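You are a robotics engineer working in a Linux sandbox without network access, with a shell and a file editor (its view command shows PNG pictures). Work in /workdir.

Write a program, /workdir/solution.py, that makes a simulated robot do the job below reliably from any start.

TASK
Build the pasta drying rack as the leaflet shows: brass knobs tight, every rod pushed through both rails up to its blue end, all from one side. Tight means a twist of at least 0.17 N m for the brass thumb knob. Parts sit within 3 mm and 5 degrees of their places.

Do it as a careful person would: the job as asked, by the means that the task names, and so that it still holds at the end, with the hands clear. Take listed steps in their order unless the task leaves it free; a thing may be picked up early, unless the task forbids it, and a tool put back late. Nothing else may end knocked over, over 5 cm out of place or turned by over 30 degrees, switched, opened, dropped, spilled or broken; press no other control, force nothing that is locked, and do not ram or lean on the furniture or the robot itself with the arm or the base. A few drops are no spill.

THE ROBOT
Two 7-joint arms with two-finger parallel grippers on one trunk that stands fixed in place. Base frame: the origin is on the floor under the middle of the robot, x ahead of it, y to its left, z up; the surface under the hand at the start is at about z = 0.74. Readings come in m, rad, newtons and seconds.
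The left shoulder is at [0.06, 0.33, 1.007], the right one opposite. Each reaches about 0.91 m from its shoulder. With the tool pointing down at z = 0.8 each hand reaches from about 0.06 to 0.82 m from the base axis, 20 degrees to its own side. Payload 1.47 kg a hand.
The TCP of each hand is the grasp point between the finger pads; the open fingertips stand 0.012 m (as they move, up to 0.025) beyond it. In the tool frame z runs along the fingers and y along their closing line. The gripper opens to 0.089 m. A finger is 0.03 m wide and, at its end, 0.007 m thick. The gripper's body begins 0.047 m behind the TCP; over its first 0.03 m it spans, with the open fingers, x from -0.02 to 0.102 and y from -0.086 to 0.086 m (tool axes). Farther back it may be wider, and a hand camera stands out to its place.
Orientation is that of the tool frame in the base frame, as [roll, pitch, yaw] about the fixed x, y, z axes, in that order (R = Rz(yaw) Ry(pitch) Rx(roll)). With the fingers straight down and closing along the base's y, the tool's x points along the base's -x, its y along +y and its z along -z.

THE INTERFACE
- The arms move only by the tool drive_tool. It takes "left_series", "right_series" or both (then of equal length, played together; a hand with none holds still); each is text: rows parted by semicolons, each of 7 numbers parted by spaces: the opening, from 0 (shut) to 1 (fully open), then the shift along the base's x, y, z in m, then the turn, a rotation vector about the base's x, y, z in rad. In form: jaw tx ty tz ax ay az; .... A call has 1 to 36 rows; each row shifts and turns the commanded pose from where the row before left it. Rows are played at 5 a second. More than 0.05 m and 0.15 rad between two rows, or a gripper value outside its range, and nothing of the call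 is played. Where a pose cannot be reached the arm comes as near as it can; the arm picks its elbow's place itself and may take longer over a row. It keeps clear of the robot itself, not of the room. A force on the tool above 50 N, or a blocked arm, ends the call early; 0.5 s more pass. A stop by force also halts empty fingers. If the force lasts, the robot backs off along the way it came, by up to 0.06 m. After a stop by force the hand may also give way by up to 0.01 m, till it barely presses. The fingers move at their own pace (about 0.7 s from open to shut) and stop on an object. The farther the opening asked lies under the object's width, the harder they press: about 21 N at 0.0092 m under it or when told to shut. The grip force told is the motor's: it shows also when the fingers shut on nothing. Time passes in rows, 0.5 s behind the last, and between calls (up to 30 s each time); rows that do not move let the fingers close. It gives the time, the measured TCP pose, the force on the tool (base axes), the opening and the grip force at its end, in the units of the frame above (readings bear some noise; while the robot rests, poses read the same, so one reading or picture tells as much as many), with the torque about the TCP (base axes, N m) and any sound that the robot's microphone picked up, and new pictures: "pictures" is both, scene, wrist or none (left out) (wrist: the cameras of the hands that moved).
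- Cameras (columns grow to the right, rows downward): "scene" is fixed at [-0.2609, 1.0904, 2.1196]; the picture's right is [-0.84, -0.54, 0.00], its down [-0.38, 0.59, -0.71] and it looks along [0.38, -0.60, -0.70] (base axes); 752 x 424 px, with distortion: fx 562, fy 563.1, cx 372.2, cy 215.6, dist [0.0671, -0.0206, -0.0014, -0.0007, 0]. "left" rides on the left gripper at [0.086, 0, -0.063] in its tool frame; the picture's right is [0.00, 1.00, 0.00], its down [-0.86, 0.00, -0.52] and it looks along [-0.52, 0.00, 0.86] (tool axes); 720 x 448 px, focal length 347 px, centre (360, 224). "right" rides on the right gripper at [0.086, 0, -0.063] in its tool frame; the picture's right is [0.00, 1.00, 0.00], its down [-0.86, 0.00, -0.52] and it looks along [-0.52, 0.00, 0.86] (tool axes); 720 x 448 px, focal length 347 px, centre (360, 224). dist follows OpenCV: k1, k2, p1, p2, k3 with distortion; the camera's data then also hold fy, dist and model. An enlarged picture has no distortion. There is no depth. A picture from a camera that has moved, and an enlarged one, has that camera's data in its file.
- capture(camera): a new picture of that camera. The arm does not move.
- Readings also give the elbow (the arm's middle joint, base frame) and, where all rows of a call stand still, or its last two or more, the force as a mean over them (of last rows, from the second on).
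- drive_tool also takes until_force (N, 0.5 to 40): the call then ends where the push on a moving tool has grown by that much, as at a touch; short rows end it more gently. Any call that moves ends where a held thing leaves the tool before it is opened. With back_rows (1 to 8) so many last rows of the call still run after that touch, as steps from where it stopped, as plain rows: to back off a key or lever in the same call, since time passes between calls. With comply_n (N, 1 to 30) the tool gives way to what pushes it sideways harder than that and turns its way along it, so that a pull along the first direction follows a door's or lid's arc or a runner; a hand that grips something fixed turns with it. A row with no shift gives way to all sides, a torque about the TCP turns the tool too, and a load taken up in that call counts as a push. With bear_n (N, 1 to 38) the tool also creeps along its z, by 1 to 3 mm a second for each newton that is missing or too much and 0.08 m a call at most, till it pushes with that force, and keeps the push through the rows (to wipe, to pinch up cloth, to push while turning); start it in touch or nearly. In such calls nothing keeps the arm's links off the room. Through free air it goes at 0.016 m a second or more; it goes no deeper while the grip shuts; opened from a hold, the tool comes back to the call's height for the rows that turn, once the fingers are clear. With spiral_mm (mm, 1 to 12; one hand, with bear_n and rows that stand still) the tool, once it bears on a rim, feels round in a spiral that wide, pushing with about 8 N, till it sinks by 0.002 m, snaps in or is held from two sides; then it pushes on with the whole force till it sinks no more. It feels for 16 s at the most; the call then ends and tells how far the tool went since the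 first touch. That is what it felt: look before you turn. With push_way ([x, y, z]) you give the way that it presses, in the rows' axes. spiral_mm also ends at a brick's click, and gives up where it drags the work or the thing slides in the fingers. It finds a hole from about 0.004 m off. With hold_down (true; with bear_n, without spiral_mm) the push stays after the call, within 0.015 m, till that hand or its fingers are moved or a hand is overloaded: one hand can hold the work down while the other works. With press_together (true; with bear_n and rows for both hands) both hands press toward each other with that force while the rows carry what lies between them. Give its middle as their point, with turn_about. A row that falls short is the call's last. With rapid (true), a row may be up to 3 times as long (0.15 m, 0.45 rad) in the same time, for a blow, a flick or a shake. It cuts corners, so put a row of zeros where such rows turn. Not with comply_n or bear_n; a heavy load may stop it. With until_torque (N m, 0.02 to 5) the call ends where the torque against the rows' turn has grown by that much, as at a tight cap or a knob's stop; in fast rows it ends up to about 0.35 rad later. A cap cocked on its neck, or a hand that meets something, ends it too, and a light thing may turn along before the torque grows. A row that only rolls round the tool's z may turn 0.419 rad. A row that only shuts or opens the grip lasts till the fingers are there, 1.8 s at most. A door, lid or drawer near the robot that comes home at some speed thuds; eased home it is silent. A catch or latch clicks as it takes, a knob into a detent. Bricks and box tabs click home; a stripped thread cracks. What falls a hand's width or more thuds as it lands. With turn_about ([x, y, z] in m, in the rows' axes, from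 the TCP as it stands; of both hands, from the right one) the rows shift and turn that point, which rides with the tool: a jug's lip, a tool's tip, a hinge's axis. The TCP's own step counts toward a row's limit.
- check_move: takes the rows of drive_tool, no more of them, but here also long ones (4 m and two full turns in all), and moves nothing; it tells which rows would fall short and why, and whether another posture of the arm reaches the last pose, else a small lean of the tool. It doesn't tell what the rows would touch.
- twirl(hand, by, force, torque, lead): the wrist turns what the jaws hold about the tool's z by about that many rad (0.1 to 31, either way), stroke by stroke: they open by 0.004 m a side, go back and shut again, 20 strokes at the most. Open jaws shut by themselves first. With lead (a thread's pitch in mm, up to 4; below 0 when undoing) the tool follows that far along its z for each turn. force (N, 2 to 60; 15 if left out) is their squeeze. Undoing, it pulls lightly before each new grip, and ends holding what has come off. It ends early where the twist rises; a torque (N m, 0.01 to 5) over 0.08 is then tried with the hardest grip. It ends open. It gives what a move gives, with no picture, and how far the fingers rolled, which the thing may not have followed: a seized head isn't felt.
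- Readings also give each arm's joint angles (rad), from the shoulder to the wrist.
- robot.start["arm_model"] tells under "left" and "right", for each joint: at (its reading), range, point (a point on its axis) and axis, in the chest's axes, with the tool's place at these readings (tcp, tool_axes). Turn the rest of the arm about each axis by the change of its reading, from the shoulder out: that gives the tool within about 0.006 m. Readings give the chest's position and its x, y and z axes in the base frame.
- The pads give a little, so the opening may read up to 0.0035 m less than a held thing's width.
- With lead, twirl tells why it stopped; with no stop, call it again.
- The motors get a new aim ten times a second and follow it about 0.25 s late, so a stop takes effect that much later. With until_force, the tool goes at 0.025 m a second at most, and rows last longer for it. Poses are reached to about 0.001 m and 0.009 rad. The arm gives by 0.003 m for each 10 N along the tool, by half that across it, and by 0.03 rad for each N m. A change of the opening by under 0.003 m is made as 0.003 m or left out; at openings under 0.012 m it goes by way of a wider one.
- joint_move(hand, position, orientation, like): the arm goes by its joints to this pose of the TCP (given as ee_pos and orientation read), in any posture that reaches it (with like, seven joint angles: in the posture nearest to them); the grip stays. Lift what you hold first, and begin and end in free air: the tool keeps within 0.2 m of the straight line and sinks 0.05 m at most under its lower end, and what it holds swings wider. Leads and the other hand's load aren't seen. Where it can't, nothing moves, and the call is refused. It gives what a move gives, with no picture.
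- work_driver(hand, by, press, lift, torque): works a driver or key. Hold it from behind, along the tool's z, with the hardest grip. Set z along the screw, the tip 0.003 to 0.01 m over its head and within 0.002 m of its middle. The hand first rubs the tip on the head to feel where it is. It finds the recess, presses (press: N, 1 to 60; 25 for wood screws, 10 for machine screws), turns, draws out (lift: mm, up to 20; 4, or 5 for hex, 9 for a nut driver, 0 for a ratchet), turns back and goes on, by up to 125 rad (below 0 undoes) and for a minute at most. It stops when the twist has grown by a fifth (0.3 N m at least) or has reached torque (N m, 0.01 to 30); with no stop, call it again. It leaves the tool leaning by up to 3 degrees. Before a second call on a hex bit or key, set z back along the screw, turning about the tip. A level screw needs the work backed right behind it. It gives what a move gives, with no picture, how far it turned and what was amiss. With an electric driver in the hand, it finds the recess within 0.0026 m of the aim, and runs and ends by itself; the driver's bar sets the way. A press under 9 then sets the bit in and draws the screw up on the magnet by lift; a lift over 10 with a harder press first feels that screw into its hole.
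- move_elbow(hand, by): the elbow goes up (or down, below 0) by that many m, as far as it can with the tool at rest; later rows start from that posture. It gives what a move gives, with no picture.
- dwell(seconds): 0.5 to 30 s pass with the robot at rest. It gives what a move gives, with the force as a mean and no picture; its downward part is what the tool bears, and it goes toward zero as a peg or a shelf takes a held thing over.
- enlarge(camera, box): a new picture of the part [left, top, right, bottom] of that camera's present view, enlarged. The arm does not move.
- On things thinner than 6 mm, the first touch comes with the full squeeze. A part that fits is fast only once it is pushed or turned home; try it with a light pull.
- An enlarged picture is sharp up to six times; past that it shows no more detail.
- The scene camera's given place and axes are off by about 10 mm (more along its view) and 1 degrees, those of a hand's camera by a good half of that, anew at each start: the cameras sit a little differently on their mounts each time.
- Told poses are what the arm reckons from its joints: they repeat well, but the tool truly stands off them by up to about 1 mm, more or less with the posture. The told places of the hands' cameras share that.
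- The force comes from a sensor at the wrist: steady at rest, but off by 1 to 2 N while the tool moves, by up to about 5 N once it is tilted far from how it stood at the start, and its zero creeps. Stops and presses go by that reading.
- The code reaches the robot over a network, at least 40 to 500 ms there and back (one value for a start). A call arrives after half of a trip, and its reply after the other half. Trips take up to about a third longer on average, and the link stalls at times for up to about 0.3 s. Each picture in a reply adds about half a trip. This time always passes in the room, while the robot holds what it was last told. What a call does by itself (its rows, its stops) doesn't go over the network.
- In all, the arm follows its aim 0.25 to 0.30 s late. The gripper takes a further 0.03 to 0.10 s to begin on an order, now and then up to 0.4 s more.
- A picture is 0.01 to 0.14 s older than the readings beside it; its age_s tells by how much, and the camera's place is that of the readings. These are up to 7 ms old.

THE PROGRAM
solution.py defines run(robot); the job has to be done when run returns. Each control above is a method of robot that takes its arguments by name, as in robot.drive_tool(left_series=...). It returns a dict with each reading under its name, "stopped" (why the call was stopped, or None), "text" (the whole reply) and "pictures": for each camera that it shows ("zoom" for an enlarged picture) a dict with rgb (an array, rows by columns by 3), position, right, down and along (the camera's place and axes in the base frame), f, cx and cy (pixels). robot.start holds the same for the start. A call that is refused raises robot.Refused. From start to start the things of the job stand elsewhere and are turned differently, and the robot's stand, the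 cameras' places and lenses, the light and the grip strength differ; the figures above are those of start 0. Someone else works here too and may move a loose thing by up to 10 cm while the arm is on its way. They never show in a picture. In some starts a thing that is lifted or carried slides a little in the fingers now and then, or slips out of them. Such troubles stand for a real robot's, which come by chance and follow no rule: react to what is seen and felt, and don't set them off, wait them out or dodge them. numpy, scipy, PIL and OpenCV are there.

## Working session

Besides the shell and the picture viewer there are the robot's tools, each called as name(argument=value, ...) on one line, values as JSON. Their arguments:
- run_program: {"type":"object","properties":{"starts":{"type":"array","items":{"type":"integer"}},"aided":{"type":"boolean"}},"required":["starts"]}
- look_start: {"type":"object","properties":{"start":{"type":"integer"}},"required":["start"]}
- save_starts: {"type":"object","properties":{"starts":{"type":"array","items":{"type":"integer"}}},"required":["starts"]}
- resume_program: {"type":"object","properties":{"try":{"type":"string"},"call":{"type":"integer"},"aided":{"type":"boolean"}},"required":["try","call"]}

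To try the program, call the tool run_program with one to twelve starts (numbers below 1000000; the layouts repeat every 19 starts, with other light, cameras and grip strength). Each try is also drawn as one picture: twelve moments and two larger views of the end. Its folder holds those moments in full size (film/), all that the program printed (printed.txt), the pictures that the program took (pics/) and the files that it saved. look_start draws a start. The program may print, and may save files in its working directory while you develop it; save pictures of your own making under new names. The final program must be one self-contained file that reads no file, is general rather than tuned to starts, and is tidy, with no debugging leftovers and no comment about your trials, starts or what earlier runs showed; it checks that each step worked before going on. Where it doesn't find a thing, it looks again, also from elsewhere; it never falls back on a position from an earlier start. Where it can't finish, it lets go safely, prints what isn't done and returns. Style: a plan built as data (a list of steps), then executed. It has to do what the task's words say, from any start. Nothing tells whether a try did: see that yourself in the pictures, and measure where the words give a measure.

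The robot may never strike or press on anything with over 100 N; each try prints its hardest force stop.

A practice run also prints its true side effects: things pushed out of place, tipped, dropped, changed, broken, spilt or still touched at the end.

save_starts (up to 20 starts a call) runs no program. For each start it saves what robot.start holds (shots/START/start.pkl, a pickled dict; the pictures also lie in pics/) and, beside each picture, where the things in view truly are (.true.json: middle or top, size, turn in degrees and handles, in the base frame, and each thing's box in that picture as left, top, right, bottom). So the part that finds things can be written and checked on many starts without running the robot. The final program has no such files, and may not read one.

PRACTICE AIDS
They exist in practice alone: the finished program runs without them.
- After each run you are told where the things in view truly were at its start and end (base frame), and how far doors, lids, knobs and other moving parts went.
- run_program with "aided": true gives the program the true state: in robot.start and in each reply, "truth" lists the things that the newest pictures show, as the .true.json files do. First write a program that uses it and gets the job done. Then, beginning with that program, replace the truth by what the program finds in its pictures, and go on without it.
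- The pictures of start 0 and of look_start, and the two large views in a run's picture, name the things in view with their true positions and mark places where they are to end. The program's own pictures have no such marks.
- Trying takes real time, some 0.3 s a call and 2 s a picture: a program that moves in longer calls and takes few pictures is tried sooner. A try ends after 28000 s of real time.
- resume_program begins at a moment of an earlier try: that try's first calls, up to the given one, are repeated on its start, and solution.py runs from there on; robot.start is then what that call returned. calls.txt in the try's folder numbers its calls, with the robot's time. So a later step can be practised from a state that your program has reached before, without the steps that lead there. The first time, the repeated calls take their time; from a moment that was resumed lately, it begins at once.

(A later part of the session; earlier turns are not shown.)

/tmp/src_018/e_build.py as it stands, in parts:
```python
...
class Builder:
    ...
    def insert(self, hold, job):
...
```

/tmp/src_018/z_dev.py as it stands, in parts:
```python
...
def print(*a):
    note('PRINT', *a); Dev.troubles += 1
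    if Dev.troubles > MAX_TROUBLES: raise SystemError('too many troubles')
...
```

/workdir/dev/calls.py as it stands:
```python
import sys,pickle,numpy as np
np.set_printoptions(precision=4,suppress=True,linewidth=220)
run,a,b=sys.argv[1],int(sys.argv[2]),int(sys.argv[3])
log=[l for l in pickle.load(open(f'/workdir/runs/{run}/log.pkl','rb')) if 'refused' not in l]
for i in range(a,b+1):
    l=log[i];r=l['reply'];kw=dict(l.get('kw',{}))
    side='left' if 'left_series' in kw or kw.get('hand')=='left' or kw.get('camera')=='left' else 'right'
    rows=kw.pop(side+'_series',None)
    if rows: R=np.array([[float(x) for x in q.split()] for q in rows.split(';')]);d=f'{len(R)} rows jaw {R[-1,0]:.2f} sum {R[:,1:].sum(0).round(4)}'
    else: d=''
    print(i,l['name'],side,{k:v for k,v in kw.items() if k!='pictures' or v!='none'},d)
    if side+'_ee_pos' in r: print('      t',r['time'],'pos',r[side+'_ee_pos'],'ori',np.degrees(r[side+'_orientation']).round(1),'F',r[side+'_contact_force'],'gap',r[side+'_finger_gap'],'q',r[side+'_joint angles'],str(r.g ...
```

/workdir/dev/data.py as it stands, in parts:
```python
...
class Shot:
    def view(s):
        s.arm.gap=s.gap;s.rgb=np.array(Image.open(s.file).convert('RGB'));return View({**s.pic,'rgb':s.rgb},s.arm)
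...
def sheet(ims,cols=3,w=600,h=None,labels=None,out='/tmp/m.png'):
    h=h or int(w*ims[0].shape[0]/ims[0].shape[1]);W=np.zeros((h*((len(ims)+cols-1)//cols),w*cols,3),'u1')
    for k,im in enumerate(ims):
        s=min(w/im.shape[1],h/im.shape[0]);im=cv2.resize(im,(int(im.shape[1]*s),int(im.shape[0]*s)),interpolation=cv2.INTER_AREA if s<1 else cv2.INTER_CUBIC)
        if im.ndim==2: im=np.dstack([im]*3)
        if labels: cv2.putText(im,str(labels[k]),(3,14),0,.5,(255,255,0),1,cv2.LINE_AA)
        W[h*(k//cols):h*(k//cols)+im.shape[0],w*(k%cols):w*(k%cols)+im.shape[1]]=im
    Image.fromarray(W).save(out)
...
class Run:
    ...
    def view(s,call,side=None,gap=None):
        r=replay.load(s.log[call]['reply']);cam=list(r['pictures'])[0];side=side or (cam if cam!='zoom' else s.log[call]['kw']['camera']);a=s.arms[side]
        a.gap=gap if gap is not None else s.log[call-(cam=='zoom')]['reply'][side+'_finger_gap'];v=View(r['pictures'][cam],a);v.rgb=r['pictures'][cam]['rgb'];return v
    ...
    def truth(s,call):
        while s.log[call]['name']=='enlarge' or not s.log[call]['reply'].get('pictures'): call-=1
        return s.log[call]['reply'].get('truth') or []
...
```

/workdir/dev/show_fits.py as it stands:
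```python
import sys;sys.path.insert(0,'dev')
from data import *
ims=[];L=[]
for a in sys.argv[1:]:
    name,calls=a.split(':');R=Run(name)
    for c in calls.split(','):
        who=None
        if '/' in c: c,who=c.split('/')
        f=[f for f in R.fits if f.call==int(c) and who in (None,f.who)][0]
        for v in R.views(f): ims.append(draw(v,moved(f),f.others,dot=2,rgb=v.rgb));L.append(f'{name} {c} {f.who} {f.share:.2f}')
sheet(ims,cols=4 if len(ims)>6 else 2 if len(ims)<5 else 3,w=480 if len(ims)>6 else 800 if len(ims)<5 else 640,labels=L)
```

View /tmp/m.png

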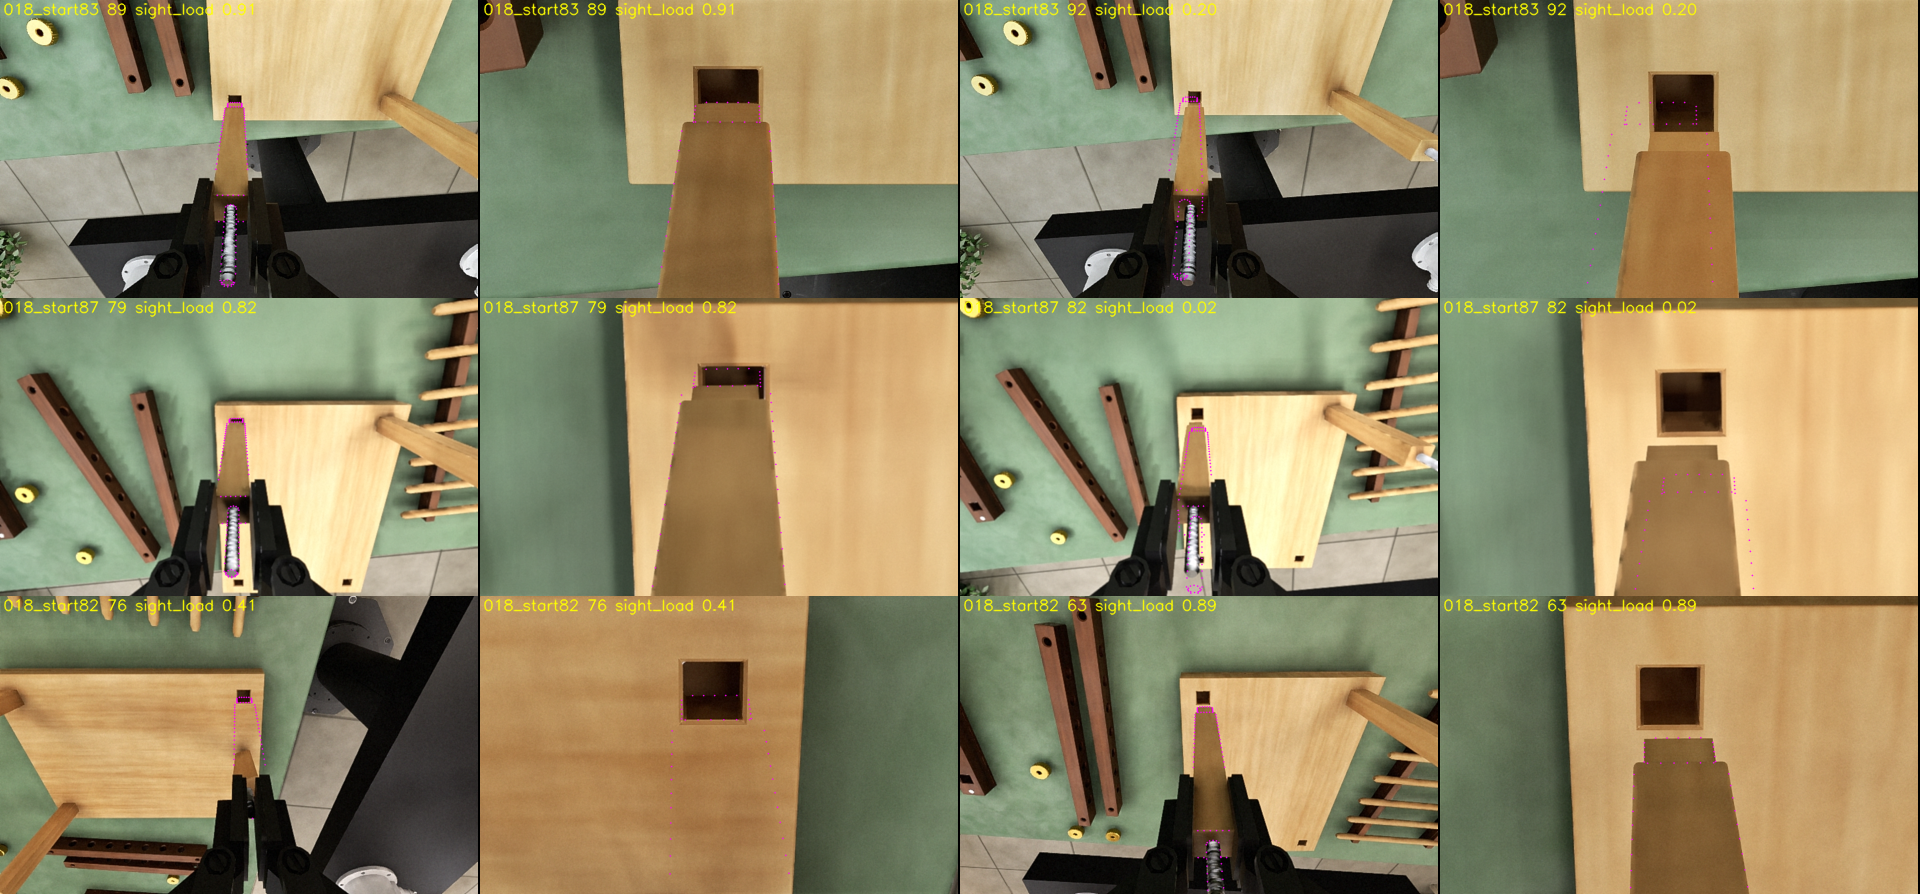

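```bash
cd /workdir; sed -n 49,140p runs/018_start87/out.txt | grep -v "find_rack\|track_rack" | cut -c1-420
```

```text
   put_down [617.9 392.9 889.    0.2   0.1 179.7] c 86
   find rod 7 of 7 4s [[0.663, -0.283, 0.759], [0.538, -0.282, 0.76], [0.496, -0.282, 0.76], [0.578, -0.282, 0.76], [0.622, -0.281, 0.76], [0.707, -0.282, 0.759], [0.744, -0.281, 0.76]]
   find leg 1 of 3 2s [[0.737, 0.393, 0.827]]
   find rail 2 of 2 1s [[0.599, 0.226, 0.753], [0.562, 0.144, 0.753]]
   find knob 4 of 4 1s [[0.809, 0.269, 0.749], [0.589, 0.341, 0.749], [0.78, 0.328, 0.749], [0.468, 0.302, 0.749]]
   c106 measure leg 0.14 LOW [ 0.4 -0.5  0.9 -0.4 -0.4  0. ] true -
   c106 measure leg 0.14 LOW [ 0.4 -0.5  0.9 -0.4 -0.4  0. ] true -
   c109 measure leg 0.16 LOW [-1.  -0.2 -2.2 -0.2  0.7  0. ] true -
   c109 measure leg 0.16 LOW [-1.  -0.2 -2.2 -0.2  0.7  0. ] true -
   c111 measure leg 0.31 LOW [-0.7  0.1  2.6  0.9  0.2  0.2] true -
   c111 measure leg 0.31 LOW [-0.7  0.1  2.6  0.9  0.2  0.2] true -
   examine leg 4 [ 0.658 -0.685  0.749] c 120 0.27 [ 0.655 -0.694  0.749] axes [-1.  0.  0.] true -
   examine leg 1 [0.686 0.401 0.826] c 131 0.91 [0.683 0.393 0.826] axes [-0.08 -0.    1.  ] true [1.6 2.2 1. ] tilt 5
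   examine leg 4 [0.39  0.036 0.777] c 140 0.33 [0.366 0.036 0.759] axes [-1.    0.07 -0.04] true -
   examine leg 4 [ 0.742 -0.685  0.749] c 150 0.23 [ 0.743 -0.683  0.749] axes [-1. -0.  0.] true -
   examine leg 1 [ 0.62  -0.13   0.854] c 159 0.86 [ 0.638 -0.131  0.833] axes [ 0. -0.  1.] true [-1.9 -0.1 -2. ] tilt 0
   surveyed t 402.6 missing [0, 0, 0, 0] strays [('leg', array([0.683, 0.393, 0.826])), ('leg', array([ 0.638, -0.131,  0.833]))]
   hold left [0.683 0.393 0.826] grasp 2 lean [ -0. -15.] [ -2. -20.] roll -7 19 stretch 0.5 0.52
   hold left [0.683 0.393 0.826] grasp 2 lean [ -0. -15.] [ -2. -20.] roll -7 19 stretch 0.5 0.52
   c162 inspect leg 0.89 [-0.3 -0.3  0.  -0.1 -0.  -0.6] true [1.2 2.  1. ] tilt 5
   c168 sight_load leg 0.87 [ 0.7 -0.1  0.7  0.1  0.4 -0. ] true [0.6 1.8 1.1] tilt 1
     call 171 t 435.4  ['the left tool went since the first touch: [0.0028, -0.0003, -0.0068]', 'stopped in row 2 (left hand): it sank and bears again, or is held from two sides; the commanded pose is now the measured one']
   SPIRAL [ 3.3  0.1 -6.8] 4.8 s stopped: stopped in row 2 (left hand): it sank and bears again, or is held from two sides; the commanded pose is now the measured one [ 0.5  0.2 -0.5] ["left joints allow a turn about the tool's z of: [4.014, -3.142]", 'the left tool went since the first touch: [0.0028, -0.0003, -0.0068]', 'stopped in row 2 (left hand): it sank and bears again, or is held from two sides; the commanded
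   push leg MISSED [-3.9  0.2  8.5 -0.  -1.5 -0.1] touch [ 0.5  0.2 -0.5]
   c175 sight_load leg 0.90 [ 0.3 -0.2 -0.8 -0.  -0.1 -0.2] true [1.3 1.  2.2] tilt 0
     call 178 t 462.9  ['the left tool went since the first touch: [-0.0035, -0.0026, -0.0018]']
   SPIRAL [-3.2 -3.  -2. ] 17.5 s stopped: None [5.6 3.2 7. ] ["left joints allow a turn about the tool's z of: [4.014, -3.142]", 'the left tool went since the first touch: [-0.0035, -0.0026, -0.0018]']
   push leg MISSED [ 2.7  3.1  6.9 -0.8  1.2  1.5] free [5.6 3.2 7. ]
   c182 sight_load leg 0.51 LOW [ 0.1 -3.2 -0.9 -0.7  2.1 -0. ] true [ 1.  -2.1  2.4] tilt 1
PRINT Trouble in mount: the leg sits badly in the fingers
   TRUTH [('base', [0.519, -0.031, 0.754], -97.0, 0), (' leg', [0.636, -0.131, 0.84], -97.0, 0), (' leg', [0.618, 0.038, 0.9], -97.0, 19), (' leg', [0.652, 0.034, 0.891], -97.0, 1), (' leg', [0.738, 0.395, 0.836], -90.0, 0), ('rail', [0.563, 0.146, 0.753], -91.0, 0), ('rail', [0.599, 0.228, 0.753], -77.0, 0), (' rod', [0.494, -0.287, 0.759], 180.0, 90), (' rod', [0.536, -0.287, 0.759], 180.0, 90), (' rod', [0.576, -0
   put_down [688.3 393.  887.8   7.5   0.1 178.2] c 186
   find rod 7 of 7 4s [[0.663, -0.282, 0.76], [0.496, -0.282, 0.759], [0.623, -0.282, 0.76], [0.707, -0.282, 0.76], [0.579, -0.283, 0.76], [0.75, -0.282, 0.759], [0.538, -0.282, 0.76]]
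   find leg 0 of 3 1s []
   find rail 2 of 2 2s [[0.599, 0.225, 0.753], [0.561, 0.143, 0.753]]
   find knob 4 of 4 1s [[0.809, 0.27, 0.749], [0.59, 0.34, 0.749], [0.779, 0.327, 0.749], [0.469, 0.301, 0.749]]
   c206 measure leg 0.19 LOW [ 0.  -0.1  0.4 -0.3 -0.2 -0. ] true -
   c206 measure leg 0.19 LOW [ 0.  -0.1  0.4 -0.3 -0.2 -0. ] true -
   c209 measure leg 0.16 LOW [-1.5 -0.2 -1.2 -0.1  0.5  0.1] true -
   c209 measure leg 0.16 LOW [-1.5 -0.2 -1.2 -0.1  0.5  0.1] true -
   c211 measure leg 0.26 LOW [-0.3  0.4  0.6  0.3 -0.   0.2] true -
   c211 measure leg 0.26 LOW [-0.3  0.4  0.6  0.3 -0.   0.2] true -
   examine leg 6 [ 0.806 -0.358  0.826] c 220 0.50 [ 0.824 -0.351  0.741] axes [-1.    0.02 -0.02] true -
   examine leg 2 [ 0.94  -0.366  0.749] c 229 0.55 [ 0.959 -0.359  0.747] axes [-1.    0.02 -0.09] true -
   examine leg 1 [ 0.617 -0.124  0.854] c 238 0.89 [ 0.638 -0.131  0.832] axes [ 0.01 -0.    1.  ] true [-2.2  0.1 -2. ] tilt 0
   examine leg 3 [ 0.663 -0.006  0.777] c 247 0.31 [ 0.668 -0.001  0.762] axes [-1.   -0.07 -0.02] true -
   examine leg 1 [ 0.655 -0.053  0.777] c 256 0.37 [ 0.664 -0.05   0.772] axes [-0.99  0.08  0.09] true [-27.4 -72.1  66.7] tilt 0
   find rod 7 of 7 6s [[0.663, -0.282, 0.76], [0.496, -0.282, 0.76], [0.707, -0.282, 0.76], [0.623, -0.282, 0.76], [0.75, -0.282, 0.759], [0.579, -0.282, 0.76], [0.538, -0.282, 0.759]]
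   find leg 0 of 3 3s []
   find rail 2 of 2 3s [[0.599, 0.225, 0.753], [0.562, 0.143, 0.753]]
   find knob 4 of 4 2s [[0.809, 0.269, 0.749], [0.589, 0.34, 0.749], [0.779, 0.327, 0.749], [0.469, 0.302, 0.749]]
   c275 measure leg 0.19 LOW [ 0.  -0.   0.4 -0.3 -0.2  0. ] true -
   c275 measure leg 0.19 LOW [ 0.  -0.   0.4 -0.3 -0.2  0. ] true -
   c278 measure leg 0.18 LOW [-1.3 -0.  -2.4 -0.1  0.3  0.1] true -
   c278 measure leg 0.18 LOW [-1.3 -0.  -2.4 -0.1  0.3  0.1] true -
   c281 measure leg 0.15 LOW [-0.2  0.4  3.4  0.1  0.1 -0. ] true -
   c281 measure leg 0.15 LOW [-0.2  0.4  3.4  0.1  0.1 -0. ] true -
   examine leg 6 [ 0.612 -0.684  0.749] c 290 0.28 [ 0.642 -0.687  0.738] axes [-1.    0.04  0.02] true -
   examine leg 4 [ 0.678 -0.679  0.749] c 299 0.48 [ 0.686 -0.686  0.737] axes [-1.    0.06  0.02] true -
   examine leg 5 [ 0.803 -0.355  0.826] c 308 0.34 [ 0.836 -0.357  0.826] axes [0.01 0.   1.  ] true -
   examine leg 2 [ 0.657 -0.039  0.777] c 317 0.38 [ 0.664 -0.059  0.778] axes [-1.    0.07  0.03] true [-26.8 -63.   61.9] tilt 0
   surveyed t 839.0 missing [0, 3, 0, 0] strays []
PRINT Trouble in mount: no leg is to be found
   TRUTH [('base', [0.519, -0.031, 0.754], -97.0, 0), (' leg', [0.636, -0.131, 0.84], -97.0, 0), (' leg', [0.679, 0.391, 0.842], -91.0, 34), (' leg', [0.712, 0.396, 0.848], -88.0, 24), (' leg', [0.745, 0.395, 0.837], -90.0, 5), ('rail', [0.563, 0.146, 0.753], -91.0, 0), ('rail', [0.599, 0.228, 0.753], -77.0, 0), (' rod', [0.494, -0.287, 0.759], 180.0, 90), (' rod', [0.536, -0.287, 0.759], 180.0, 90), (' rod', [0.576,
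   find rod 7 of 7 6s [[0.662, -0.282, 0.76], [0.578, -0.282, 0.76], [0.538, -0.281, 0.76], [0.622, -0.282, 0.76], [0.495, -0.282, 0.759], [0.707, -0.281, 0.759], [0.749, -0.281, 0.759]]
```

```bash
cd /workdir; grep -n "TRUTH" runs/018_start87/out.txt | head -3 | sed "s/('rail.*//" ; python3 dev/calls.py 018_start87 83 87 | cut -c1-200; python3 - <<'E'
import sys;sys.path.insert(0,'dev')
from data import *
R=Run('018_start87')
for c in (72,78,81,90,100,104,131,161,167,174,181,189,200):
    print(c,[(np.round(t['centre'],3).tolist(),t['tilt']) for t in R.truth(c) if 'leg' in t['name']])
ims=[];L=[]
for c in list(range(87,175)):
    l=R.log[c]
    if l['reply'].get('pictures') and c in (90,91,98,99,100,101,102,103,104,105,106,127,130,161,167,174): ims.append(R.view(c).rgb);L.append(c)
sheet(ims,cols=4,w=480,labels=L)
E
```

```text
48:   TRUTH [('base', [0.519, -0.031, 0.754], -97.0, 0), (' leg', [0.636, -0.131, 0.84], -97.0, 0), (' leg', [0.656, 0.039, 0.901], -97.0, 2), (' leg', [0.678, 0.395, 0.836], -90.0, 0), (' leg', [0.738, 0.395, 0.836], -90.0, 0), 
88:   TRUTH [('base', [0.519, -0.031, 0.754], -97.0, 0), (' leg', [0.636, -0.131, 0.84], -97.0, 0), (' leg', [0.618, 0.038, 0.9], -97.0, 19), (' leg', [0.652, 0.034, 0.891], -97.0, 1), (' leg', [0.738, 0.395, 0.836], -90.0, 0), 
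135:   TRUTH [('base', [0.519, -0.031, 0.754], -97.0, 0), (' leg', [0.636, -0.131, 0.84], -97.0, 0), (' leg', [0.679, 0.391, 0.842], -91.0, 34), (' leg', [0.712, 0.396, 0.848], -88.0, 24), (' leg', [0.745, 0.395, 0.837], -90.0, 5), 
83 drive_tool left {} 12 rows jaw 0.00 sum [-0.0378  0.3573 -0.017  -0.002   0.002   0.117 ]
      t 216.2 pos [0.6208, 0.3954, 0.9585] ori [179.7  -7.5  -0.9] F [-0.1, 0.4, -0.1] gap 0.018 q [0.017, 0.23, -0.155, 1.817, 0.072, 0.97, -0.183] None
84 drive_tool left {'until_force': 4.5} 22 rows jaw 0.00 sum [ 0.     0.    -0.055  0.     0.     0.   ]
      t 219.8 pos [0.6213, 0.3949, 0.9283] ori [179.7  -7.4  -0.9] F [-0.5, 0.1, 0.8] gap 0.018 q [0.016, 0.262, -0.15, 1.862, 0.08, 0.894, -0.19] stopped in row 12 (left hand): the force on the tool 
85 drive_tool left {} 1 rows jaw 0.32 sum [0. 0. 0. 0. 0. 0.]
      t 221.5 pos [0.6214, 0.3949, 0.9283] ori [179.7  -7.4  -0.9] F [-0.3, 0.1, 0.1] gap 0.0279 q [0.016, 0.262, -0.15, 1.862, 0.08, 0.895, -0.19] None
86 drive_tool left {} 3 rows jaw 0.32 sum [-0.0065  0.0004  0.0496  0.      0.      0.    ]
      t 223.0 pos [0.6145, 0.3954, 0.9777] ori [179.7  -7.4  -0.9] F [-0.3, 0.3, -0.6] gap 0.0279 q [0.016, 0.195, -0.154, 1.805, 0.063, 1.018, -0.178] None
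87 drive_tool left {} 1 rows jaw 0.43 sum [0. 0. 0. 0. 0. 0.]
      t 224.3 pos [0.6145, 0.3951, 0.9783] ori [179.7  -7.4  -0.9] F [-0.3, 0.1, -0.3] gap 0.0381 q [0.016, 0.195, -0.154, 1.805, 0.063, 1.018, -0.178] None
72 [([0.636, -0.131, 0.84], 0), ([0.618, 0.395, 0.836], 0), ([0.678, 0.395, 0.836], 0), ([0.738, 0.395, 0.836], 0)]
78 [([0.636, -0.131, 0.84], 0), ([0.656, 0.039, 0.872], 1), ([0.678, 0.395, 0.836], 0), ([0.738, 0.395, 0.836], 0)]
81 [([0.636, -0.131, 0.84], 0), ([0.656, 0.039, 0.901], 2), ([0.678, 0.395, 0.836], 0), ([0.738, 0.395, 0.836], 0)]
90 [([0.636, -0.131, 0.84], 0), ([0.656, 0.039, 0.901], 2), ([0.678, 0.395, 0.836], 0), ([0.738, 0.395, 0.836], 0)]
100 [([0.636, -0.131, 0.84], 0), ([0.651, 0.395, 0.842], 23), ([0.685, 0.395, 0.836], 5), ([0.738, 0.395, 0.836], 0)]
104 [([0.636, -0.131, 0.84], 0), ([0.651, 0.395, 0.842], 23), ([0.685, 0.395, 0.836], 5), ([0.738, 0.395, 0.836], 0)]
131 [([0.636, -0.131, 0.84], 0), ([0.651, 0.395, 0.842], 23), ([0.685, 0.395, 0.836], 5), ([0.738, 0.395, 0.836], 0)]
161 [([0.636, -0.131, 0.84], 0), ([0.651, 0.395, 0.842], 23), ([0.685, 0.395, 0.836], 5), ([0.738, 0.395, 0.836], 0)]
167 [([0.636, -0.131, 0.84], 0), ([0.628, 0.044, 0.9], 13), ([0.659, 0.041, 0.9], 1), ([0.738, 0.395, 0.836], 0)]
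174 [([0.636, -0.131, 0.84], 0), ([0.627, 0.041, 0.905], 14), ([0.657, 0.037, 0.899], 0), ([0.738, 0.395, 0.836], 0)]
181 [([0.636, -0.131, 0.84], 0), ([0.618, 0.038, 0.9], 19), ([0.652, 0.034, 0.891], 1), ([0.738, 0.395, 0.836], 0)]
189 [([0.636, -0.131, 0.84], 0), ([0.618, 0.038, 0.9], 19), ([0.652, 0.034, 0.891], 1), ([0.738, 0.395, 0.836], 0)]
200 [([0.636, -0.131, 0.84], 0), ([0.679, 0.391, 0.842], 34), ([0.712, 0.396, 0.848], 24), ([0.745, 0.395, 0.837], 5)]
```

View /tmp/m.png

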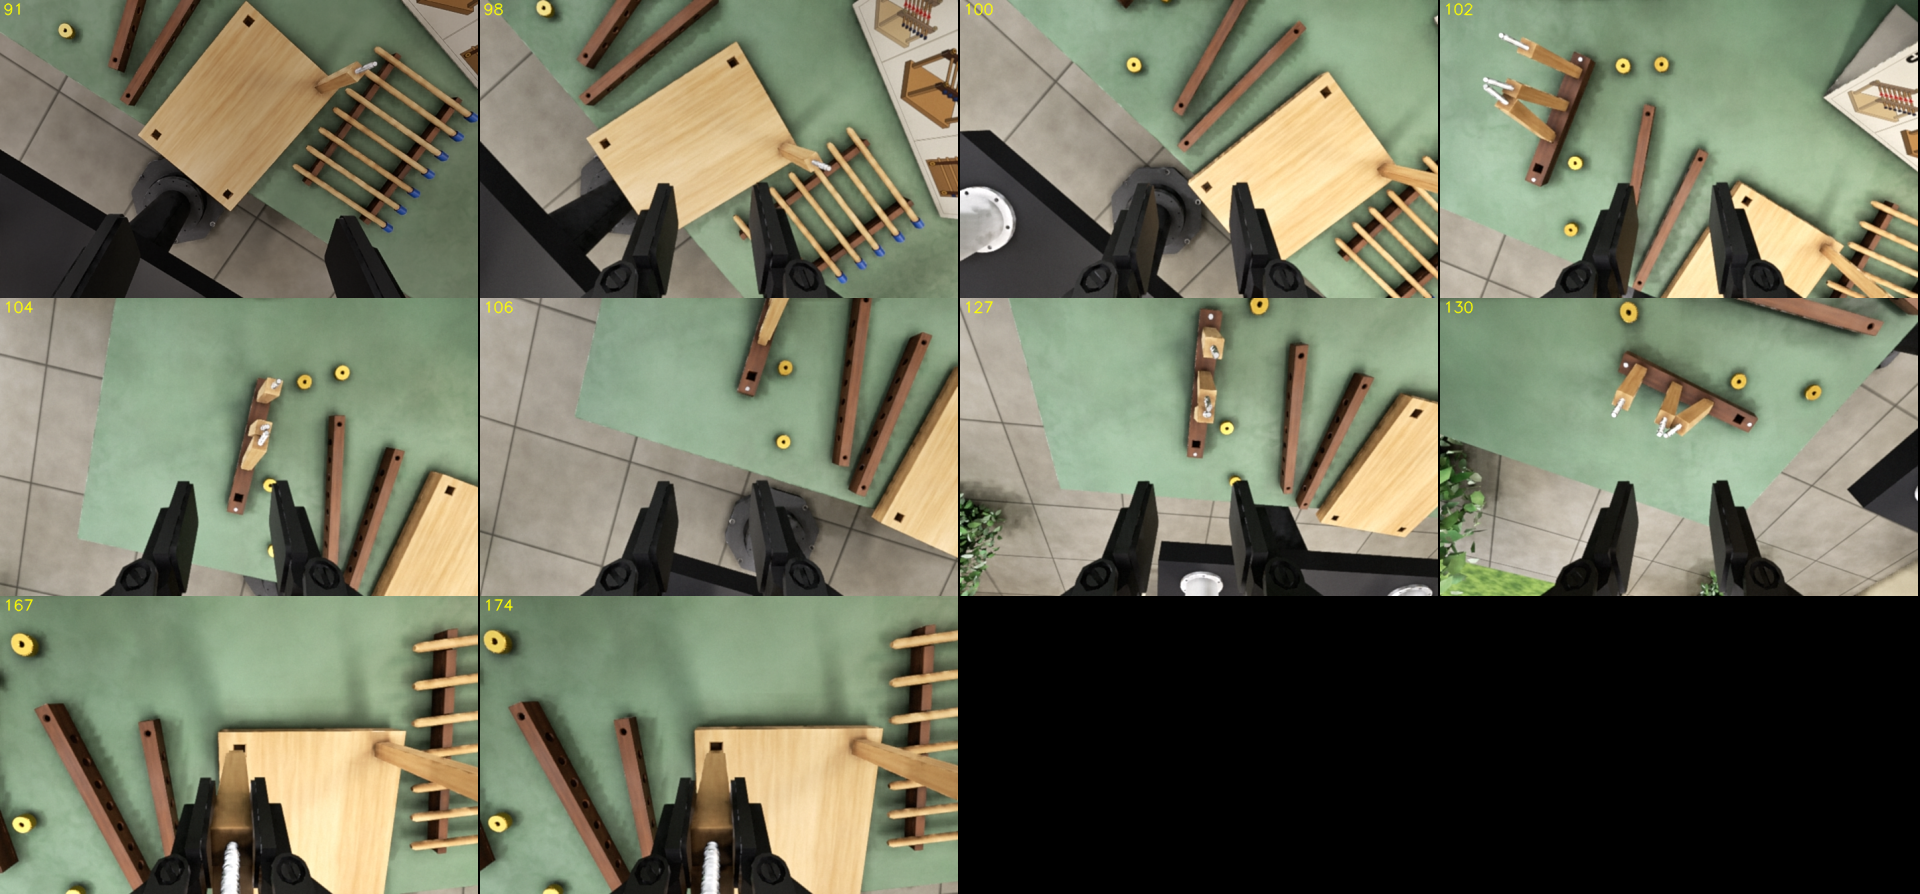

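```bash
cd /workdir; grep -n -B4 -A0 "fingers met" runs/018_start81/out.txt | cut -c1-260; grep -n "examine knob\|DROP" runs/018_start81/out.txt | cut -c1-200; echo; grep -n -B12 -A4 "does not go home\|sticks" runs/018_start77/out.txt | grep -v "find_rack\|find " | cut -c1-230
```

```text
148-   surveyed t 649.1 missing [0, 0, 0, 0] strays [('knob', array([0.569, 0.315, 0.747]))]
149-   hold left [0.569 0.315 0.747] grasp 4 lean [-20.   1.] [ -6. -19.] roll -94 10 stretch 0.44 0.53
150-   hold left [0.569 0.315 0.747] grasp 4 lean [-20.   1.] [ -6. -19.] roll -94 10 stretch 0.44 0.53
151-   c256 inspect knob 0.80 [-0.5 -0.   0.   0.   0.  -0.2] true -
152:PRINT Trouble in mount: the fingers met something beside the knob
--
175-   surveyed t 749.2 missing [0, 0, 0, 0] strays [('knob', array([0.569, 0.315, 0.747]))]
176-   hold left [0.569 0.315 0.747] grasp 3 lean [-10.  -0.] [ -3. -10.] roll -86 10 stretch 0.43 0.57
177-   hold left [0.569 0.315 0.747] grasp 3 lean [-10.  -0.] [ -3. -10.] roll -86 10 stretch 0.43 0.57
178-   c294 inspect knob 0.87 [-0.3 -0.2  0.  -0.  -0.1 -0.1] true -
179:PRINT Trouble in mount: the fingers met something beside the knob
--
202-   surveyed t 864.5 missing [0, 0, 0, 0] strays [('knob', array([0.569, 0.315, 0.747]))]
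203-   hold left [0.569 0.315 0.747] grasp 3 lean [-10.   0.] [ -1. -10.] roll -89 25 stretch 0.44 0.57
204-   hold left [0.569 0.315 0.747] grasp 3 lean [-10.   0.] [ -1. -10.] roll -89 25 stretch 0.44 0.57
205-   c333 inspect knob 0.86 [ 0.  -0.1  0.   0.  -0.1  0.2] true -
206:PRINT Trouble in mount: the fingers met something beside the knob
--
229-   surveyed t 976.2 missing [0, 0, 0, 0] strays [('knob', array([0.569, 0.315, 0.747]))]
230-   hold left [0.569 0.315 0.747] grasp 2 lean [ 0. -0.] [0. 0.] roll -89 25 stretch 0.43 0.61
231-   hold left [0.569 0.315 0.747] grasp 2 lean [ 0. -0.] [0. 0.] roll -89 25 stretch 0.43 0.61
232-   c373 inspect knob 0.85 [ 0.5 -0.2  0.   0.  -0.2  0.1] true -
233:PRINT Trouble in mount: the fingers met something beside the knob
--
256-   surveyed t 1086.5 missing [0, 0, 0, 0] strays [('knob', array([0.569, 0.315, 0.747]))]
257-   hold left [0.569 0.315 0.747] grasp 2 lean [ 0. -0.] [0. 0.] roll 92 10 stretch 0.43 0.61
258-   hold left [0.569 0.315 0.747] grasp 2 lean [ 0. -0.] [0. 0.] roll 92 10 stretch 0.43 0.61
259-   c411 inspect knob 0.88 [ 0.6  0.1  0.   0.  -0.   0. ] true -
260:PRINT Trouble in mount: the fingers met something beside the knob
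42:   DROP at [0.41  0.051 0.949] row 9 of 17
123:   DROP at [0.623 0.275 0.91 ] row 5 of 12
147:   examine knob 52 [0.569 0.314 0.749] c 254 0.89 [0.569 0.315 0.747] axes [ 0.01 -0.01  1.  ] true -
174:   examine knob 52 [0.569 0.314 0.749] c 292 0.92 [0.569 0.315 0.747] axes [-0.    0.01  1.  ] true -
201:   examine knob 52 [0.569 0.317 0.749] c 331 0.92 [0.569 0.315 0.747] axes [-0.01  0.01  1.  ] true -
228:   examine knob 52 [0.569 0.314 0.749] c 371 0.92 [0.569 0.315 0.747] axes [0.   0.01 1.  ] true -
255:   examine knob 78 [0.569 0.314 0.749] c 409 0.91 [0.569 0.315 0.747] axes [0.   0.01 1.  ] true -

249-   c424 measure rod 0.68 [-1.3 -0.1  1.3 -0.   0.1  0.4] true [ 2.4 -4.8 -4.6] tilt 86
250-   short rod -1 37.8
251-   press rod 37.8 -> 39.8
252-   c429 track_rack base 0.97 [-0.2  0.1  0.3  0.1 -0.1 -0. ] true [ 0.9  0.4 -0.3] tilt 0
253-   c429 sight_seat rail 0.85 [-0.  -0.6  0.7 -0.  -0.  -0.1] true 
254-   c429 measure rod 0.00 LOW [-0.  0.  0.  0.  0.  0.] true [ 2.  -0.  -4.7] tilt 86
255-   c429 measure rod 0.00 LOW [ 0. -0.  0.  0.  0.  0.] true [33.3 -2.5 -0.7] tilt 90
256-   c431 track_rack base 0.81 [-0.2 -0.4  0.2  0.1  0.   0. ] true [ 1.   0.9 -0.2] tilt 0
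257-   c431 sight_seat rail 0.87 [-0.3  0.  -2.2 -0.   0.1 -0. ] true 
258-   c431 measure rod 0.72 [-2.1  1.2  0.3 -0.  -0.  -1.8] true [ 0.6  2.6 -2.1] tilt 86
259-   short rod -1 41.8
260-   press rod 41.8 -> 39.0
261:PRINT Trouble in mount: the rod does not go home
262-   TRUTH [('base', [0.437, -0.077, 0.754], -84.0, 0), (' leg', [0.574, -0.148, 0.84], -175.0, 0), (' leg', [0.554, 0.022, 0.84], -86.0, 1), (' leg', [0.319, -0.176, 0.84], -176.0, 0), (' leg', [0.3, -0.006, 0.84], -176.0, 1), 
264-   c439 track_rack base 0.99 [-0.1 -0.   0.   0.   0.   0.1] true [ 0.8  1.8 -0.3] tilt 0
--
276-   short rod -1 35.6
277-   press rod 35.6 -> 38.4
278-   c462 track_rack base 0.95 [-0.1 -0.1  0.5  0.1 -0.  -0. ] true [ 0.7  0.9 -0.5] tilt 0
279-   c462 sight_seat rail 0.89 [-0.1 -0.5  0.6 -0.1 -0.  -0.2] true 
280-   c462 measure rod 0.00 LOW [-0. -0.  0.  0. -0. -0.] true [ 2.  -0.9 -4.6] tilt 86
281-   c462 measure rod 0.00 LOW [ 0.  0.  0.  0. -0. -0.] true [33.1 -2.  -0.7] tilt 90
282-   c464 track_rack base 0.82 [-0.2  0.1 -0.   0.   0.   0. ] true [0.8 0.8 0. ] tilt 0
283-   c464 sight_seat rail 0.77 [-0.3  0.1 -4.2 -0.   0.  -0.1] true 
284-   c464 measure rod 0.77 [-3.8  0.6  0.3 -0.   0.  -1.1] true [ 1.1  3.  -0.1] tilt 86
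285-   short rod -1 42.1
286-   press rod 42.1 -> 38.4
287-   STUCK
288:PRINT Trouble in mount: the rod sticks
289-   TRUTH [('base', [0.437, -0.077, 0.754], -84.0, 0), (' leg', [0.574, -0.148, 0.84], -175.0, 0), (' leg', [0.554, 0.023, 0.84], -86.0, 1), (' leg', [0.319, -0.177, 0.84], -176.0, 0), (' leg', [0.3, -0.006, 0.84], -176.0, 1), 
291-   c477 track_rack base 0.99 [0.  0.  0.  0.  0.  0.1] true [ 0.7  0.8 -0.2] tilt 0
```

```bash
cd /workdir; sed -n 232,250p runs/018_start77/out.txt | cut -c1-230;  sed -n 289,330p runs/018_start77/out.txt | grep -v "find_rack\|find "| cut -c1-200; python3 dev/calls.py 018_start81 255 258; python3 dev/calls.py 018_start81 373 375;  python3 dev/show_fits.py 018_start81:256,373 018_start77:424/measure,431/measure
```

```text
   c401 sight_seat rail 0.88 [-0.   0.   0.8 -0.   0.  -0. ] true 
   push rod home [-21.7  -0.4  -0.1   0.4  -0.1   0. ] free [ 0.6 -0.2 -1.3]
   c406 track_rack base 0.98 [ 0.  -0.1  0.1  0.  -0.1  0. ] true [ 0.8  0.6 -0.1] tilt 0
   c406 sight_seat rail 0.86 [ 0.1 -0.1  0.3 -0.1 -0.  -0.3] true 
   c406 measure rod 0.93 [-1.5 -0.9 -0.2  0.  -0.1  0.5] true [ 0.1  0.9 -1.3] tilt 90
   short rod 0 23.1
   press rod 23.1 -> -5.4
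=== mount rod -1 t 1164.1 call 410
   hold right [ 0.509 -0.333  0.759] grasp 0 lean [25. -0.] [ 29. -25.] roll -76 -100 stretch 0.42 0.2
   c412 inspect rod 0.92 [ 1.2 -0.3  0.1 -0.  -0.5  0.1] true [ 0.4 -0.   0.3] tilt 90
   c418 sight_load rod 0.95 [-0.7 -0.1  1.4 -0.   0.7 -0.7] true [ 0.5  0.  -0.5] tilt 90
   c418 track_rack base 0.96 [-0.2  0.2  0.3  0.1 -0.1  0.1] true [ 1.   0.3 -0.3] tilt 0
   c418 sight_seat rail 0.88 [ 0.   0.3  0.7 -0.   0.   0. ] true 
   push rod MISSED [-36.6  -0.5  -0.1   0.1  -0.1   0.1] touch [ 1.8 -0.6 -0.4]
   STUCK
   c424 track_rack base 0.96 [ 0.3 -0.3  0.3  0.  -0.  -0. ] true [ 0.7  0.6 -0.3] tilt 0
   c424 sight_seat rail 0.87 [ 0.  -0.8  0.5  0.  -0.  -0. ] true 
   c424 measure rod 0.68 [-1.3 -0.1  1.3 -0.   0.1  0.4] true [ 2.4 -4.8 -4.6] tilt 86
   short rod -1 37.8
   TRUTH [('base', [0.437, -0.077, 0.754], -84.0, 0), (' leg', [0.574, -0.148, 0.84], -175.0, 0), (' leg', [0.554, 0.023, 0.84], -86.0, 1), (' leg', [0.319, -0.177, 0.84], -176.0, 0), (' leg', [0.3, -
   c477 track_rack base 0.99 [0.  0.  0.  0.  0.  0.1] true [ 0.7  0.8 -0.2] tilt 0
   c477 track_rack base 0.99 [0.  0.  0.  0.  0.  0.1] true [ 0.7  0.8 -0.2] tilt 0
   surveyed t 1344.7 missing [0, 0, 0, 0] strays []
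   hold right [ 0.406 -0.094  0.906] grasp 0 lean [25.  3.] [25.  3.] roll -103 -106 stretch 0.33 0.33
   c495 track_rack base 0.92 [ 0.2 -0.   0.5  0.   0.1  0. ] true [ 0.6  0.9 -0.5] tilt 0
   c495 sight_seat rail 0.84 [ 0.  -0.5  0.5  0.  -0.   0. ] true 
   c495 measure rod 0.68 [-2.5  1.1  1.1  0.  -0.3 -0.2] true [ 2.3 -3.4 -5.1] tilt 86
   short rod -1 40.9
   press rod 40.9 -> 38.9
   c500 track_rack base 0.93 [-0.3  0.2  0.5  0.1 -0.  -0.1] true [ 0.8  0.6 -0.5] tilt 0
   c500 sight_seat rail 0.82 [-0.   0.1  0.4 -0.1 -0.1 -0.2] true 
   c500 measure rod 0.00 LOW [-0. -0.  0. -0.  0. -0.] true [ 1.7 -0.7 -4.4] tilt 86
   c500 measure rod 0.00 LOW [ 0.  0. -0. -0.  0. -0.] true [33.8 -7.3 -0.5] tilt 90
   c502 track_rack base 0.84 [-0.2 -0.1  0.2 -0.  -0.   0.1] true [ 1.   0.7 -0.2] tilt 0
   c502 sight_seat rail 0.57 LOW [-0.2  0.  -1.2  0.   0.  -0.1] true 
   c502 measure rod 0.80 [-2.  -0.   0.2 -0.   0.1 -0.5] true [ 0.7  1.5 -2.8] tilt 86
   short rod -1 40.9
   press rod 40.9 -> 38.7
   c514 sight_load rod 0.96 [-0.3 -0.1  3.6 -0.   0.5 -0.1] true [ 0.8  0.5 -0.9] tilt 89
   c514 track_rack base 0.93 [ 0.2  0.1  0.5  0.1 -0.1 -0.2] true [ 0.8  0.6 -0.5] tilt 0
   c514 sight_seat rail 0.88 [ 0.  0.  1.  0. -0. -0.] true 
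   push rod home [-22.1  -0.4  -0.5  -0.    0.3  -0. ] free [ 0.9 -0.5 -0.6]
   c519 track_rack base 0.95 [-0.   0.1  0.3  0.2 -0.   0.1] true [ 0.9  0.4 -0.3] tilt 0
   c519 sight_seat rail 0.83 [-0.  -0.9  0.4  0.  -0.1  0.1] true 
   c519 measure rod 0.91 [-1.5  0.5 -0.6  0.   0.1 -0. ] true [ 1.1  0.9 -0.6] tilt 90
   short rod -1 23.6
   press rod 23.6 -> -5.2
=== mount rod -2 t 1425.3 call 523
   hold right [ 0.554 -0.333  0.759] grasp 0 lean [ 25. -14.] [ 27. -11.] roll -74 -104 stretch 0.41 0.23
   c525 inspect rod 0.94 [ 1.7  0.1  0.1 -0.  -0.5  0.3] true [ 0.6 -0.5  0.1] tilt 90
   c531 sight_load rod 0.97 [-0.6 -0.   1.2  0.   0.4 -0.1] true [ 0.8 -0.4 -0.9] tilt 90
   c531 track_rack base 0.94 [ 0.3  0.3  0.4  0.1 -0.1 -0.1] true [ 0.5  0.1 -0.4] tilt 0
   c531 sight_seat rail 0.86 [ 0.  -0.   0.9 -0.   0.   0. ] true 
   push rod home [-21.5   0.1  -0.4   0.1   0.2  -0.1] free [ 2.3 -0.5 -0.7]
   c536 track_rack base 0.97 [-0.1 -0.4  0.4  0.1 -0.   0.1] true [ 0.6  0.5 -0.4] tilt 0
255 drive_tool left {} 5 rows jaw 0.38 sum [-0.0107  0.0531 -0.1719 -0.362  -0.048  -0.404 ]
      t 668.6 pos [0.5707, 0.3308, 0.8065] ori [-179.5  -20.5  -95.3] F [0.4, 0.8, 0.4] gap 0.0341 q [-0.443, 0.433, 0.342, 2.011, 0.291, 0.812, -1.997] None
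256 drive_tool left {'pictures': 'wrist'} 2 rows jaw 0.38 sum [0. 0. 0. 0. 0. 0.]
      t 669.7 pos [0.5711, 0.3306, 0.8073] ori [-179.4  -20.5  -95.3] F [0.4, 0.4, 0.3] gap 0.0341 q [-0.442, 0.431, 0.342, 2.011, 0.291, 0.812, -1.995] None
257 drive_tool left {'until_force': 8} 2 rows jaw 0.38 sum [-0.001  -0.0145 -0.0375  0.      0.001  -0.004 ]
      t 671.9 pos [0.571, 0.3244, 0.7923] ori [-179.4  -20.3  -95.5] F [0.5, 0.6, 0.8] gap 0.0341 q [-0.428, 0.461, 0.344, 2.018, 0.286, 0.771, -1.993] stopped in row 2 (left hand): the force on the tool changed by as much
258 drive_tool left {} 1 rows jaw 0.50 sum [0. 0. 0. 0. 0. 0.]
      t 673.0 pos [0.5711, 0.3244, 0.7923] ori [-179.9  -20.4  -95.3] F [0.2, 0.3, 0.4] gap 0.044 q [-0.426, 0.464, 0.34, 2.011, 0.281, 0.782, -1.986] None
373 drive_tool left {'pictures': 'wrist'} 2 rows jaw 0.38 sum [0. 0. 0. 0. 0. 0.]
      t 999.4 pos [0.5699, 0.3152, 0.8049] ori [179.9   0.4 -91. ] F [0.4, -0.1, 0.6] gap 0.0341 q [-0.286, 0.384, 0.33, 2.068, -0.195, 0.721, -1.419] None
374 drive_tool left {'until_force': 8} 2 rows jaw 0.38 sum [ 0.0003  0.0006 -0.0399  0.004   0.      0.001 ]
      t 1001.6 pos [0.5706, 0.3144, 0.7883] ori [179.8   0.4 -91. ] F [0.1, 0.1, 1.2] gap 0.0344 q [-0.307, 0.428, 0.351, 2.066, -0.237, 0.688, -1.388] stopped in row 2 (left hand): the force on the tool changed by as much
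375 drive_tool left {} 1 rows jaw 0.50 sum [0. 0. 0. 0. 0. 0.]
      t 1002.8 pos [0.5708, 0.3156, 0.7884] ori [179.8   0.4 -91. ] F [0.4, 0.3, 0.5] gap 0.0443 q [-0.309, 0.426, 0.351, 2.068, -0.236, 0.686, -1.391] None
```

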